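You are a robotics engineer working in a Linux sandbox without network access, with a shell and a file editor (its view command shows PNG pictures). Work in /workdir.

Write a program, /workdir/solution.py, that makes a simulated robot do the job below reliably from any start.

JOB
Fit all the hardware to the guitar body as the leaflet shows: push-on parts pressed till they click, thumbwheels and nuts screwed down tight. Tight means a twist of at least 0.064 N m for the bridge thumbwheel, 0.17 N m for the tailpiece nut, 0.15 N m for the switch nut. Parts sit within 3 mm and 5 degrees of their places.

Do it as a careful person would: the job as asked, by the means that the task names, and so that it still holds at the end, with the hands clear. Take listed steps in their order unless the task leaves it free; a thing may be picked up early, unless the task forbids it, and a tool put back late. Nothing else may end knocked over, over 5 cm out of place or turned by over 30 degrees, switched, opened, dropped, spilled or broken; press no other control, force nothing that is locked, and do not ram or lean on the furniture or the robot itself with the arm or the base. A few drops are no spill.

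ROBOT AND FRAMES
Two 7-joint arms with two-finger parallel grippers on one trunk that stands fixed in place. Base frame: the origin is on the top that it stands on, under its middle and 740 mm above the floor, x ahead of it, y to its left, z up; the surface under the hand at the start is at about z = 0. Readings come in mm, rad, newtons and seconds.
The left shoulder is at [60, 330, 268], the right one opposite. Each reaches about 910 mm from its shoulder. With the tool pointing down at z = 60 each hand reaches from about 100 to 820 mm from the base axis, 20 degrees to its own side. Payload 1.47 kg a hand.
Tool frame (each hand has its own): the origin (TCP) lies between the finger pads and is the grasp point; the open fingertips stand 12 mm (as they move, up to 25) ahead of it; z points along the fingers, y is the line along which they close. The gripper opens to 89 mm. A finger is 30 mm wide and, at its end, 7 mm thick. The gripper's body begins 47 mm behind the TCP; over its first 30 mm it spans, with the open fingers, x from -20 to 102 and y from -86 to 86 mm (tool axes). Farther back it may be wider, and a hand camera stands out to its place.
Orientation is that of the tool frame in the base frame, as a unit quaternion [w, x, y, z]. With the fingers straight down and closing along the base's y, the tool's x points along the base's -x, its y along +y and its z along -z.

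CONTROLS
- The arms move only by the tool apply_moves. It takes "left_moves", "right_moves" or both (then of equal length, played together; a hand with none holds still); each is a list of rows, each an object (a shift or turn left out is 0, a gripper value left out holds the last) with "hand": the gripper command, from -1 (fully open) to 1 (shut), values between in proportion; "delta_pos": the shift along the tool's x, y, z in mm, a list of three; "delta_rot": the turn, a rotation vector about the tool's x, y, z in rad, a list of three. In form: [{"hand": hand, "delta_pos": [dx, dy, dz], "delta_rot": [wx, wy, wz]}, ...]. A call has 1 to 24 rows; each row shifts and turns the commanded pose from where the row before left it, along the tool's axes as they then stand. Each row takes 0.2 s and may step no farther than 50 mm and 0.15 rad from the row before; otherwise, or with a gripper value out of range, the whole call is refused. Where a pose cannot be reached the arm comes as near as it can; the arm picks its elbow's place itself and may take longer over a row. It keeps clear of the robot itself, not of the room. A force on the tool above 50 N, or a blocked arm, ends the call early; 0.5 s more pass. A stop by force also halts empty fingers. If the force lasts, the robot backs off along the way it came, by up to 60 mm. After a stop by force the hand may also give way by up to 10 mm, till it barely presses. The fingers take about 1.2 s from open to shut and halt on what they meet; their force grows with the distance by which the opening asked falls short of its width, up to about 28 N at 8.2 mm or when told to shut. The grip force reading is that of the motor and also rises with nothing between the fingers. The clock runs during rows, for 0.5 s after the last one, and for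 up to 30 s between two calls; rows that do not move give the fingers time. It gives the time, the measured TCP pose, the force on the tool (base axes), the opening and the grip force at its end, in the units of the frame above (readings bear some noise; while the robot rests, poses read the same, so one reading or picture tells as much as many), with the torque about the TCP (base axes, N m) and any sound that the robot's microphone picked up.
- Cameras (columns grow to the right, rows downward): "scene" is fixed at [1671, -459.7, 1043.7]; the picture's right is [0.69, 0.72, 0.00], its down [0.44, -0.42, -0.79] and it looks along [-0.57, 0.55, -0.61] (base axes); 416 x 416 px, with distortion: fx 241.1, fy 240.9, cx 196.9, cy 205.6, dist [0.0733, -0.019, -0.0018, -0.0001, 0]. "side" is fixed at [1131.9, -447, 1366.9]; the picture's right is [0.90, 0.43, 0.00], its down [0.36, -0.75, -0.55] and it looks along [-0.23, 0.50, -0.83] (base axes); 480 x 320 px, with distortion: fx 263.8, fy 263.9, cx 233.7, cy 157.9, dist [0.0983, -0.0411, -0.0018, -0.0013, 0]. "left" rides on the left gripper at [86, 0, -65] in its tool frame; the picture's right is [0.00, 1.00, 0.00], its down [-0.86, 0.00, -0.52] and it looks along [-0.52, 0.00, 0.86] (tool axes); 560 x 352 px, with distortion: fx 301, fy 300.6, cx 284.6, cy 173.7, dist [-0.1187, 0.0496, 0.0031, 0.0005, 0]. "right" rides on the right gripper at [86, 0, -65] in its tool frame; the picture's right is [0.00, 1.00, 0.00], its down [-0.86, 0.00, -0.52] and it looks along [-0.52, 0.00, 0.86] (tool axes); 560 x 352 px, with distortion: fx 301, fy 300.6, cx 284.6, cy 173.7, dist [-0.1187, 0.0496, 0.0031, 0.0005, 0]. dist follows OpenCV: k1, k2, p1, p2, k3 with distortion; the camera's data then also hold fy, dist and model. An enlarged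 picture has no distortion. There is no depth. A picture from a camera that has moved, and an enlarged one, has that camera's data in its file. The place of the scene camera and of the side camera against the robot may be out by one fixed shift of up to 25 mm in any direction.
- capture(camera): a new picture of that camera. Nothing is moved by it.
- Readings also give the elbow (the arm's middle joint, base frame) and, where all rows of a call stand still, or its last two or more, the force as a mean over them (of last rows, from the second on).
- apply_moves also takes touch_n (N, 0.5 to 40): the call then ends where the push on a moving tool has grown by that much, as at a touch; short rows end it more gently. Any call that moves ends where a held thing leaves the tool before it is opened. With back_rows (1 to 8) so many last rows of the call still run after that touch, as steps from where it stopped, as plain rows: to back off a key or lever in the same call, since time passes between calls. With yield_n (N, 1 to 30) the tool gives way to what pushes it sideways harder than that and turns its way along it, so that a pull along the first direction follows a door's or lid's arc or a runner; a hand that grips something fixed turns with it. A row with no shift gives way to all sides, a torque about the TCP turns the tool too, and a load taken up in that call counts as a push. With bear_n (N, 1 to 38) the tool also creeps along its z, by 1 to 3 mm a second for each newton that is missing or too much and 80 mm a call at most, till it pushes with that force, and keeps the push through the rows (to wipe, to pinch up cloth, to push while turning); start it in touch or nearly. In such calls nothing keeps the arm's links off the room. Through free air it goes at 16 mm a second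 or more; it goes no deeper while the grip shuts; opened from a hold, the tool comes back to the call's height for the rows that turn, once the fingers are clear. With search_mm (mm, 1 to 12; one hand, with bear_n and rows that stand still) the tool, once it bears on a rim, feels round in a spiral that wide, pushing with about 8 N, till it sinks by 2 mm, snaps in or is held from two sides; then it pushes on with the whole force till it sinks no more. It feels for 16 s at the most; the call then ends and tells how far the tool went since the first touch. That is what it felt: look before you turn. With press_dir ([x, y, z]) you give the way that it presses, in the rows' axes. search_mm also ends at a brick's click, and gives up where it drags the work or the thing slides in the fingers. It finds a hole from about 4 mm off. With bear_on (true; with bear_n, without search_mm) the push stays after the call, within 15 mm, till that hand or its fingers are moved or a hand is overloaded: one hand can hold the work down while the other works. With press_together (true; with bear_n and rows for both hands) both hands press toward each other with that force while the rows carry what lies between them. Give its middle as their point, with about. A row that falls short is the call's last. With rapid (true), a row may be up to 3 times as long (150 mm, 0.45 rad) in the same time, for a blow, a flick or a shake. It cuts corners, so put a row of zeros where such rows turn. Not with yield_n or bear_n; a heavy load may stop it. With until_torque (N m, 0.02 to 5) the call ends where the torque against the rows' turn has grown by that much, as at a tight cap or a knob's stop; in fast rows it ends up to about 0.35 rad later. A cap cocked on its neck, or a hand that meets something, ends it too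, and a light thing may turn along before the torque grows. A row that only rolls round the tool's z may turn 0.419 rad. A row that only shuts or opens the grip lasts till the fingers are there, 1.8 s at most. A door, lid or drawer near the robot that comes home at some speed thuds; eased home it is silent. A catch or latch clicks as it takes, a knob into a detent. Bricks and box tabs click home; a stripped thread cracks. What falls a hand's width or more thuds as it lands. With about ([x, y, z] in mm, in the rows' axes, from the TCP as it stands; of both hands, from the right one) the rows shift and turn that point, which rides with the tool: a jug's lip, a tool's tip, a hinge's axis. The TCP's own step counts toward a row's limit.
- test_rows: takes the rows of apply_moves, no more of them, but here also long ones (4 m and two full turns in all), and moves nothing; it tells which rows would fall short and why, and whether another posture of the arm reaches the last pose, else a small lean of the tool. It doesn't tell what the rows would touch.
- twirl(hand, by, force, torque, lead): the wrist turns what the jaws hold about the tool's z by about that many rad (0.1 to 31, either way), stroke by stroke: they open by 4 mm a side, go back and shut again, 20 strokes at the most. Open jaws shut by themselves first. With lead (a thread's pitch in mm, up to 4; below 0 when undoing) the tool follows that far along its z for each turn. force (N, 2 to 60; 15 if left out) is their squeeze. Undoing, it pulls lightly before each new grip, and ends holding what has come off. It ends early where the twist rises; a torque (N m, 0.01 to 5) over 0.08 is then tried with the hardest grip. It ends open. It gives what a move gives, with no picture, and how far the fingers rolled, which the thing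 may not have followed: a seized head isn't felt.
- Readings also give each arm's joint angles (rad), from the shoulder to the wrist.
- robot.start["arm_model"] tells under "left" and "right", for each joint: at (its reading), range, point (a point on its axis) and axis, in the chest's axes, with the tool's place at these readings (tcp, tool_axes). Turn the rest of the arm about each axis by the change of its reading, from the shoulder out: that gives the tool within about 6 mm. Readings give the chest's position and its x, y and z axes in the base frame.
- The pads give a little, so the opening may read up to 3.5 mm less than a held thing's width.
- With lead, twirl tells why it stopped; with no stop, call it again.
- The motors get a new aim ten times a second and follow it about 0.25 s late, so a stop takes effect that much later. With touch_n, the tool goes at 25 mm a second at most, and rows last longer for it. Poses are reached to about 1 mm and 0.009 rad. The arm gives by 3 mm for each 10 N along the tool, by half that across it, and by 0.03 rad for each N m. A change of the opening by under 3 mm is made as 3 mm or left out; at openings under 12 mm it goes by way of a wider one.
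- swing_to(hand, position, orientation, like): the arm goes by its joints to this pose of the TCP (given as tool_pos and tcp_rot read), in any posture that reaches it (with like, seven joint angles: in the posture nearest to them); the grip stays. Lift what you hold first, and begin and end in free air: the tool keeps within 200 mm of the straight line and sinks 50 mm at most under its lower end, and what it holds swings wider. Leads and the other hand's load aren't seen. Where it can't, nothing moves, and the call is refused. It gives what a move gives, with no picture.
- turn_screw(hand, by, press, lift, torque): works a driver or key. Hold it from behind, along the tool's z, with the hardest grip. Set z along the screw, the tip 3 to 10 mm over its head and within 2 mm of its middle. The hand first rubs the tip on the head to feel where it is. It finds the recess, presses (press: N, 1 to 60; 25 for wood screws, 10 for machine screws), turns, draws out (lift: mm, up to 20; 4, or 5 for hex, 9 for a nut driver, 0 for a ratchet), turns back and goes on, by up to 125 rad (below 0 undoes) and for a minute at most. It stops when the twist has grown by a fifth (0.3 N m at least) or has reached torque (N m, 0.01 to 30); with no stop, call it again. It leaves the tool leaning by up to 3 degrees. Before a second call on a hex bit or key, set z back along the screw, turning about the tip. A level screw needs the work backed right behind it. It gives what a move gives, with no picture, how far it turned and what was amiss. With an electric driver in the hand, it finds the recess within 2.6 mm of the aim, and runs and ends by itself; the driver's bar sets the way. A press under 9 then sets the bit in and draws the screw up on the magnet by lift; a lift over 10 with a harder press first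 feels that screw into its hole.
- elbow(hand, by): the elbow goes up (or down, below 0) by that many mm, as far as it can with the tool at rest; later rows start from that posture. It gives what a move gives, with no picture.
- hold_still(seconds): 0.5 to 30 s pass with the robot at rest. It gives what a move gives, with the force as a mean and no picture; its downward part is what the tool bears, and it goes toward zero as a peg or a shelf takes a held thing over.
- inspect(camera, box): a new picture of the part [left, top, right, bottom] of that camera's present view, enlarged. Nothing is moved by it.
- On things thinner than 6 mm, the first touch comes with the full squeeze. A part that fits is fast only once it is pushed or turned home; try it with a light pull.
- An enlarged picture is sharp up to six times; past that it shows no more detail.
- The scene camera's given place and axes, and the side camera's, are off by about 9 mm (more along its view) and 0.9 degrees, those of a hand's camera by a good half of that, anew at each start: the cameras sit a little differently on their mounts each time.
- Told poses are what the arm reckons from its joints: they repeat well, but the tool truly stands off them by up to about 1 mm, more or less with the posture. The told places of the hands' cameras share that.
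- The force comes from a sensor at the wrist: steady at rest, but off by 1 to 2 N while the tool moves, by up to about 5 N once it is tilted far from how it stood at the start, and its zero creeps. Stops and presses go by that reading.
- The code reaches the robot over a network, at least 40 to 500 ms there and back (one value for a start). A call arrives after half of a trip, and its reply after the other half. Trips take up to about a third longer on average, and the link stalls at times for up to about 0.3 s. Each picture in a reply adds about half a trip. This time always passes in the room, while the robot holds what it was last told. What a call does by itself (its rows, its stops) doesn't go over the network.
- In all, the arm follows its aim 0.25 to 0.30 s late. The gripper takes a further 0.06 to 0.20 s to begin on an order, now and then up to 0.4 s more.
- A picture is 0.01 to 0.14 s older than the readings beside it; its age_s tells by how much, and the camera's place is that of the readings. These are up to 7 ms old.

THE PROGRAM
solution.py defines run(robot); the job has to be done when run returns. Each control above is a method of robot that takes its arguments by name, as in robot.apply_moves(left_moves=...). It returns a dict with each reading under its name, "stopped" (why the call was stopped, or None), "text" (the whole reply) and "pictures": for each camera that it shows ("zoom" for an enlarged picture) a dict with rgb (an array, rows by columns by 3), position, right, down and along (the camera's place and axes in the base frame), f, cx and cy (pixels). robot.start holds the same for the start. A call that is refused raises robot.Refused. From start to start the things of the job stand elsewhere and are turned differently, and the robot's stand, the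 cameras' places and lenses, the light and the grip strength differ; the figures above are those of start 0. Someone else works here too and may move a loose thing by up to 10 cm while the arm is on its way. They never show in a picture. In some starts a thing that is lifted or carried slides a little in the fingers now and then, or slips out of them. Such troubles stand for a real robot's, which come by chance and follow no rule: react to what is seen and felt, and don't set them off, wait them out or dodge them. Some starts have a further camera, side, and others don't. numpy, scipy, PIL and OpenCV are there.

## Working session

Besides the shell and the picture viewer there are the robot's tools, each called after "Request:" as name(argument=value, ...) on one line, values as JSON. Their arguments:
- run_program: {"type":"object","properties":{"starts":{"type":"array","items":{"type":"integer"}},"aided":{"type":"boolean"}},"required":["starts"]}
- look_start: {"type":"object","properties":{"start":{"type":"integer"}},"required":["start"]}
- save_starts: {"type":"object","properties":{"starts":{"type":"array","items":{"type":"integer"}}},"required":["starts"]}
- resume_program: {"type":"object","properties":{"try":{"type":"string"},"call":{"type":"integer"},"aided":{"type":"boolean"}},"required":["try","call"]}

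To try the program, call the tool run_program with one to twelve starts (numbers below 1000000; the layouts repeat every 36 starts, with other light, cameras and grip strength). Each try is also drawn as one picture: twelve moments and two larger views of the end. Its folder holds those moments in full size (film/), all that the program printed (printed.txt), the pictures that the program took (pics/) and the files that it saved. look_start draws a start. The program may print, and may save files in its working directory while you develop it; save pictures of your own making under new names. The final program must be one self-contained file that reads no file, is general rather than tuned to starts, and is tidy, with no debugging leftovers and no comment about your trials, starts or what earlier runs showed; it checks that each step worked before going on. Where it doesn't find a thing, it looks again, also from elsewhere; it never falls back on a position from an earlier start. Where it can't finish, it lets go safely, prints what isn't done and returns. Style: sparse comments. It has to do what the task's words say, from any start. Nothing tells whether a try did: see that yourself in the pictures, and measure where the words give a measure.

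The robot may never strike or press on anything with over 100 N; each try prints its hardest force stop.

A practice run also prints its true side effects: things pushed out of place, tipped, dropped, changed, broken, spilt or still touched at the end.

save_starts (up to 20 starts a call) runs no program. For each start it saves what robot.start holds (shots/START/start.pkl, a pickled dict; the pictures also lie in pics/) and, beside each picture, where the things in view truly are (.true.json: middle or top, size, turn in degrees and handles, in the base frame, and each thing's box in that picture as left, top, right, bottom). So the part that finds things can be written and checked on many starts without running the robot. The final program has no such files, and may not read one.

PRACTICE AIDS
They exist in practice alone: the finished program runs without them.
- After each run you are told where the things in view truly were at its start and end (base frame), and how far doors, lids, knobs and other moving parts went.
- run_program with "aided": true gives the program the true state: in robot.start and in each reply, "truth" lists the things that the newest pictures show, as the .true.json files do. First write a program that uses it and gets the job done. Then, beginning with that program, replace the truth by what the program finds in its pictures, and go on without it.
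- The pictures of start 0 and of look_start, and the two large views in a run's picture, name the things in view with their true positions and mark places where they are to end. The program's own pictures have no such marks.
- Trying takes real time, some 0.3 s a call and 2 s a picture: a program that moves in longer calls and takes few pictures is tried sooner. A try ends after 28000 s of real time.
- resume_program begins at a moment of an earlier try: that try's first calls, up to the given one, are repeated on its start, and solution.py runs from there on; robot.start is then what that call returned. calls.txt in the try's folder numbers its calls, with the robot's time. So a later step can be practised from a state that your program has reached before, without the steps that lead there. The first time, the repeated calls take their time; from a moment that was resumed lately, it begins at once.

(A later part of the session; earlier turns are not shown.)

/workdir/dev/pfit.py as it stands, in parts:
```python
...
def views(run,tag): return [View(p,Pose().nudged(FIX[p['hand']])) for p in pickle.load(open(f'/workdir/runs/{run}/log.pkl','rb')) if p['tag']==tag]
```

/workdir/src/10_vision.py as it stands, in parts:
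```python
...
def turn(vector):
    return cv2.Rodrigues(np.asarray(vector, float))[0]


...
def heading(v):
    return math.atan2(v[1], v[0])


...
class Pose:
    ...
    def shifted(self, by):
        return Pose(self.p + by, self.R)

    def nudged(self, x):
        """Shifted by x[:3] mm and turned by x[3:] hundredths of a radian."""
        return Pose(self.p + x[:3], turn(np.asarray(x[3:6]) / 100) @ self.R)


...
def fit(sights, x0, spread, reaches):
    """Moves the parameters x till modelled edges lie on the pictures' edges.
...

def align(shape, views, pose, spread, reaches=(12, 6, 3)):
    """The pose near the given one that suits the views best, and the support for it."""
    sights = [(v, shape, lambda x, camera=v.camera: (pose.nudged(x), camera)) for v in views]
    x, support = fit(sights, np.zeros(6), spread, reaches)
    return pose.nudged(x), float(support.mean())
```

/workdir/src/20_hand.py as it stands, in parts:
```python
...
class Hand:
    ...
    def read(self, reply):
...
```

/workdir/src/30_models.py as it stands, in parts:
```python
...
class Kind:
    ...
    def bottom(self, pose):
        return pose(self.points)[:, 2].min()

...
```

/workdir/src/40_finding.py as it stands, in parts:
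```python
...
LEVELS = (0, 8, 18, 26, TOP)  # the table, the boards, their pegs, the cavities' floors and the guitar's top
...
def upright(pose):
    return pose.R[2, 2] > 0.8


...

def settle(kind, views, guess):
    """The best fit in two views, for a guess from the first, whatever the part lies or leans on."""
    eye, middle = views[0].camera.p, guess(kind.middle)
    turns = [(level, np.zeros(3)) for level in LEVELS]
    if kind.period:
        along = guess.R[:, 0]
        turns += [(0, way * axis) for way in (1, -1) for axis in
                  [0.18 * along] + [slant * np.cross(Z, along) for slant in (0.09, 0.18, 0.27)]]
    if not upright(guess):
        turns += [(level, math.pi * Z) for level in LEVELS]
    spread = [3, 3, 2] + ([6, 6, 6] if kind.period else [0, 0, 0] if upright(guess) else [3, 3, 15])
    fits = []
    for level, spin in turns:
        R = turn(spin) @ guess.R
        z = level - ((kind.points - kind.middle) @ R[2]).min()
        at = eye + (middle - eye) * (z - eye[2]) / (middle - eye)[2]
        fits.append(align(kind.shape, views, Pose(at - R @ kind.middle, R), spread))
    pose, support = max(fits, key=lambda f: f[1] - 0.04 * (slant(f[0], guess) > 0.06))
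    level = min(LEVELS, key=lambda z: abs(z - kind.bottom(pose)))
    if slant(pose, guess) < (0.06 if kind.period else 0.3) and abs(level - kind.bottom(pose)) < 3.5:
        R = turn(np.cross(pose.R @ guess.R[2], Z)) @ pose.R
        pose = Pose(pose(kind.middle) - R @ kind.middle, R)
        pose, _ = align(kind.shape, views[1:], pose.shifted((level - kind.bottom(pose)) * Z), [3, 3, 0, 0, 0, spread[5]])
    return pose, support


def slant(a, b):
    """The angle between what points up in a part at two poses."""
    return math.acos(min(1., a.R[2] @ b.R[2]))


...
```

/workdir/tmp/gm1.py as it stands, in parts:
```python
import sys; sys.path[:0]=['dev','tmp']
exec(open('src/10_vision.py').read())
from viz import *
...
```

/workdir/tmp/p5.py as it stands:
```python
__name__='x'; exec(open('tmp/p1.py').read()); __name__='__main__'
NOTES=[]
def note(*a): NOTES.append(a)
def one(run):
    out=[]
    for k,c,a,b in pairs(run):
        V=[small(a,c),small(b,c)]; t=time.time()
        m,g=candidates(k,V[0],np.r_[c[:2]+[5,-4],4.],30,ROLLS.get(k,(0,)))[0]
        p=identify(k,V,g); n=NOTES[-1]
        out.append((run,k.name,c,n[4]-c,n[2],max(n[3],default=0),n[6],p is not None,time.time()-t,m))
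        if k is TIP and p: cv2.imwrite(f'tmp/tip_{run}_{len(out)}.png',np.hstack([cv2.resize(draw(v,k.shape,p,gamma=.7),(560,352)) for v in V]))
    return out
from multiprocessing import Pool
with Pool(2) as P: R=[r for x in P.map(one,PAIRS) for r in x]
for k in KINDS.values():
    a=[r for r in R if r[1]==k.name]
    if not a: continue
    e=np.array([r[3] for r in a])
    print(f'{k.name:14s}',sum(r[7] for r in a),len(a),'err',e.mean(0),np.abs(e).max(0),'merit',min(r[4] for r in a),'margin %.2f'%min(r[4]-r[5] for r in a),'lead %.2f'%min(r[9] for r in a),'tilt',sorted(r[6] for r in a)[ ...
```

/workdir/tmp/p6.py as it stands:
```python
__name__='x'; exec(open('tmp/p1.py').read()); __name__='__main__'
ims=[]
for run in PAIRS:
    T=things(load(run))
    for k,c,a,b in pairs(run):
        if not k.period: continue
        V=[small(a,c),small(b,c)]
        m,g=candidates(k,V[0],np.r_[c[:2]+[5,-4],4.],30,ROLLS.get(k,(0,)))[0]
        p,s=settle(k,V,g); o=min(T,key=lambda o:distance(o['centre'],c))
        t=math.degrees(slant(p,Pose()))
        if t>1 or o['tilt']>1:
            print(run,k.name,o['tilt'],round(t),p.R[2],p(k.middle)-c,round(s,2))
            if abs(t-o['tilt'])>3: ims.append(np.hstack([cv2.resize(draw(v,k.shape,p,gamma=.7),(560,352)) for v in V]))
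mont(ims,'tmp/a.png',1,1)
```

View /workdir/tmp/a.png

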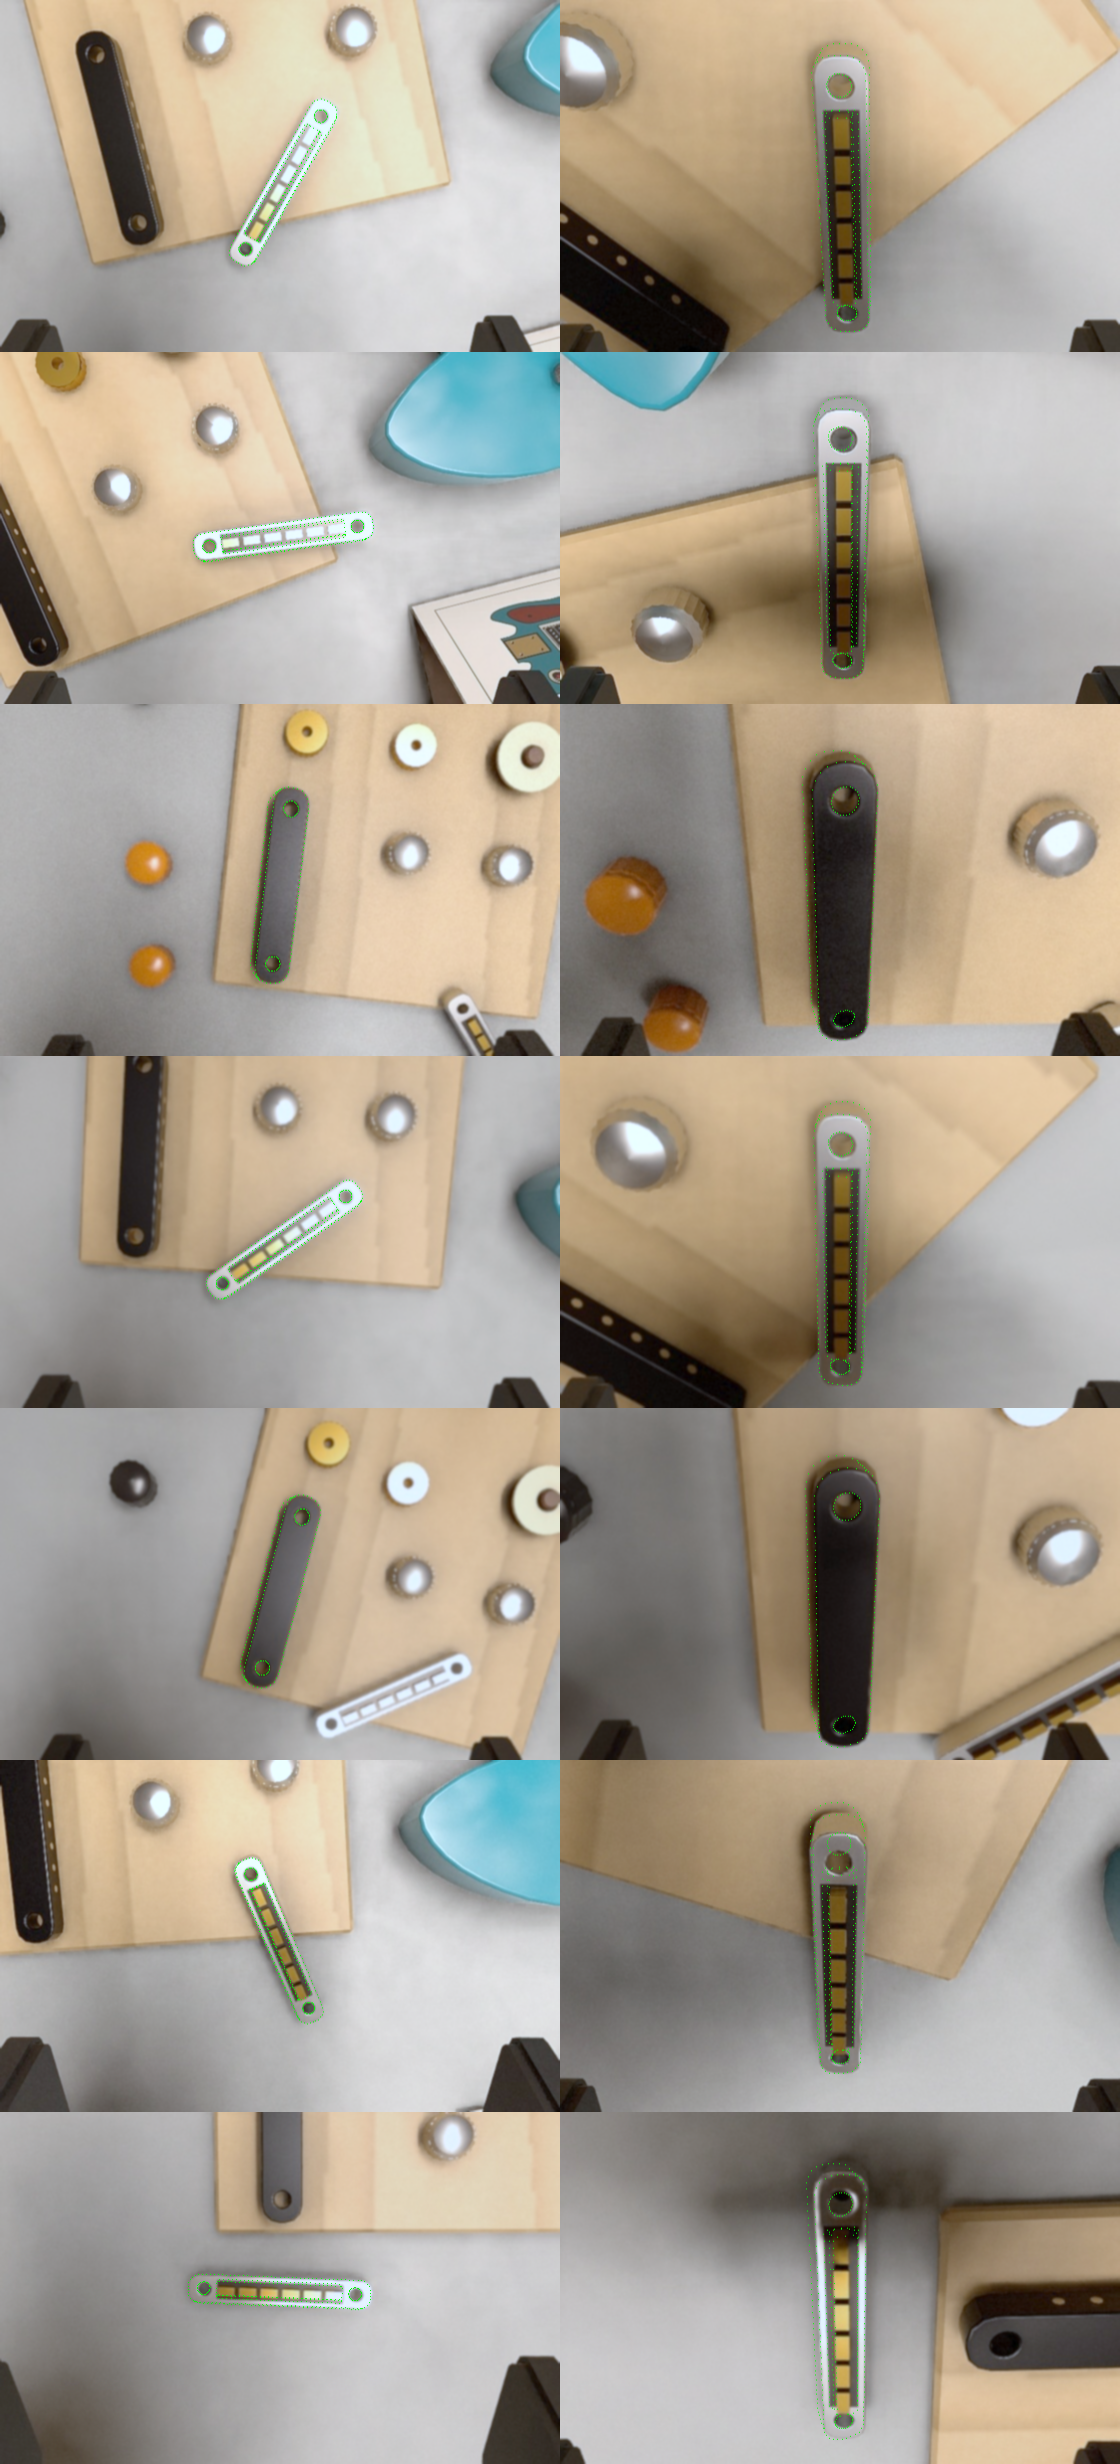

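```bash
cd /workdir; python3 - <<'E'
p='src/10_vision.py'; s=open(p).read()
a=s.index('def align(')
s=s[:a]+'''def align(shape, views, pose, spread, reaches=(12, 6, 3), axes=np.eye(3)):
    """The pose near the given one that suits the views best, and the support for it.

    `spread` tells how far it may shift along the axes and turn about them."""
    def moved(x):
        return pose.nudged(np.r_[axes @ x[:3], axes @ x[3:]])

    x, support = fit([(v, shape, lambda x, camera=v.camera: (moved(x), camera)) for v in views], np.zeros(6), spread, reaches)
    return moved(x), float(support.mean())
'''
open(p,'w').write(s)
p='src/40_finding.py'; s=open(p).read()
a=s.index('def settle('); b=s.index('def slant(')
s=s[:a]+'''def settle(kind, views, guess):
    """The best fit in two views, for a guess from the first, whatever the part lies or leans on."""
    eye, middle, axes = views[0].camera.p, guess(kind.middle), turn(heading(guess.R[:, 0]) * Z)
    starts, spread = [(level, np.zeros(3)) for level in LEVELS], [3, 3, 2, 0, 0, 0]
    if kind.period:
        broad = kind.width > 30
        starts += [(0, way * lean) for way in (1, -1) for lean in [0.06 * i * Y for i in range(1, 6)] + [0.18 * X] * broad]
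        spread[3:] = 6 * broad, 6, 6
    elif not upright(guess):
        spread[3:] = 3, 0, 15
    if not upright(guess):
        starts += [(level, math.pi * Z) for level in LEVELS]
    fits = []
    for level, spin in starts:
        R = turn(axes @ spin) @ guess.R
        z = level - ((kind.points - kind.middle) @ R[2]).min()
        at = eye + (middle - eye) * (z - eye[2]) / (middle - eye)[2]
        fits.append(align(kind.shape, views, Pose(at - R @ kind.middle, R), spread, axes=axes))
    pose, support = max(fits, key=lambda f: f[1] - 0.03 * (slant(f[0], guess) > 0.06))
    level = min(LEVELS, key=lambda z: abs(z - kind.bottom(pose)))
    if slant(pose, guess) < (0.06 if kind.period else 0.3) and abs(level - kind.bottom(pose)) < 3.5:
        R = turn(np.cross(pose.R @ guess.R[2], Z)) @ pose.R
        pose = Pose(pose(kind.middle) - R @ kind.middle, R)
        pose, _ = align(kind.shape, views[1:], pose.shifted((level - kind.bottom(pose)) * Z), [3, 3, 0, 0, 0, spread[5]])
    return pose, support


'''+s[b:]
open(p,'w').write(s)
E
export OMP_NUM_THREADS=1 OPENBLAS_NUM_THREADS=1; sed -i 's/^mont(ims.*//' tmp/p6.py; python3 tmp/p6.py; python3 tmp/p5.py
```

```text
018_start63 pickup ring 13 13 [0.05 0.22 0.97] [ 0.32 -1.77  0.55] 0.89
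019_start36 bridge 90 90 [-0.  1. -0.] [ 1.08  0.03 -0.2 ] 0.68
019_start52 black pickup 11 10 [-0.17  0.05  0.98] [ 0.43  0.19 -0.32] 0.85
019_start52 bridge 8 5 [0.09 0.   1.  ] [ 0.95  0.17 -0.98] 0.67
019_start43 bridge 11 10 [0.18 0.   0.98] [-0.57  0.78  0.53] 0.68
bridge         7 7 err [ 0.17  0.41 -0.49] [1.08 1.07 0.98] merit 0.64 margin 0.29 lead 0.67 tilt [0.0, 0.09, 0.18, 1.57] t=0.32
tailpiece      7 7 err [ 0.3  -0.58 -0.35] [0.84 1.28 0.35] merit 0.74 margin 0.41 lead 0.79 tilt [0.0, 0.0, 0.0, 0.0] t=0.30
switch washer  7 7 err [ 0.05 -0.55  0.  ] [0.88 1.12 0.  ] merit 0.88 margin 0.88 lead 0.91 tilt [0.0, 0.0, 0.0, 0.0] t=0.05
black pickup   7 7 err [ 0.02 -0.22 -0.35] [1.13 1.58 0.35] merit 0.8 margin 0.56 lead 0.81 tilt [0.0, 0.0, 0.0, 0.18] t=0.43
cream pickup   7 7 err [-0.02 -0.47 -0.35] [0.74 1.85 0.35] merit 0.79 margin 0.55 lead 0.82 tilt [0.0, 0.0, 0.0, 0.0] t=0.44
pickup ring    14 14 err [ 0.18 -0.44 -0.08] [1.36 2.31 0.55] merit 0.89 margin 0.89 lead 0.83 tilt [0.0, 0.0, 0.0, 0.22] t=0.19
thumbwheel     14 14 err [ 0.36 -0.67 -0.05] [1.06 1.51 0.05] merit 0.71 margin 0.51 lead 0.75 tilt [0.0, 0.0, 0.0, 0.0] t=0.21
tailpiece nut  14 14 err [ 0.27 -0.53  0.  ] [1.11 1.2  0.  ] merit 0.64 margin 0.14 lead 0.64 tilt [0.0, 0.0, 0.0, 0.0] t=0.21
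orange knob    14 14 err [ 0.2  -0.69  0.4 ] [0.86 1.8  0.4 ] merit 0.77 margin 0.54 lead 0.81 tilt [0.0, 0.0, 0.0, 0.0] t=0.21
black knob     14 14 err [ 0.17 -0.79  0.4 ] [0.9 1.8 0.4] merit 0.69 margin 0.35 lead 0.49 tilt [0.0, 0.0, 0.0, 0.0] t=0.21
switch nut     6 6 err [ 0.26 -0.18 -0.5 ] [0.91 1.26 0.5 ] merit 0.78 margin 0.24 lead 0.85 tilt [0.0, 0.0, 0.0, 0.0] t=0.20
switch tip     10 10 err [ 0.13 -0.24  0.06] [2.95 1.88 0.3 ] merit 0.59 margin 0.59 lead 0.48 tilt [1.57, 1.57, 1.57, 1.57] t=0.08
```

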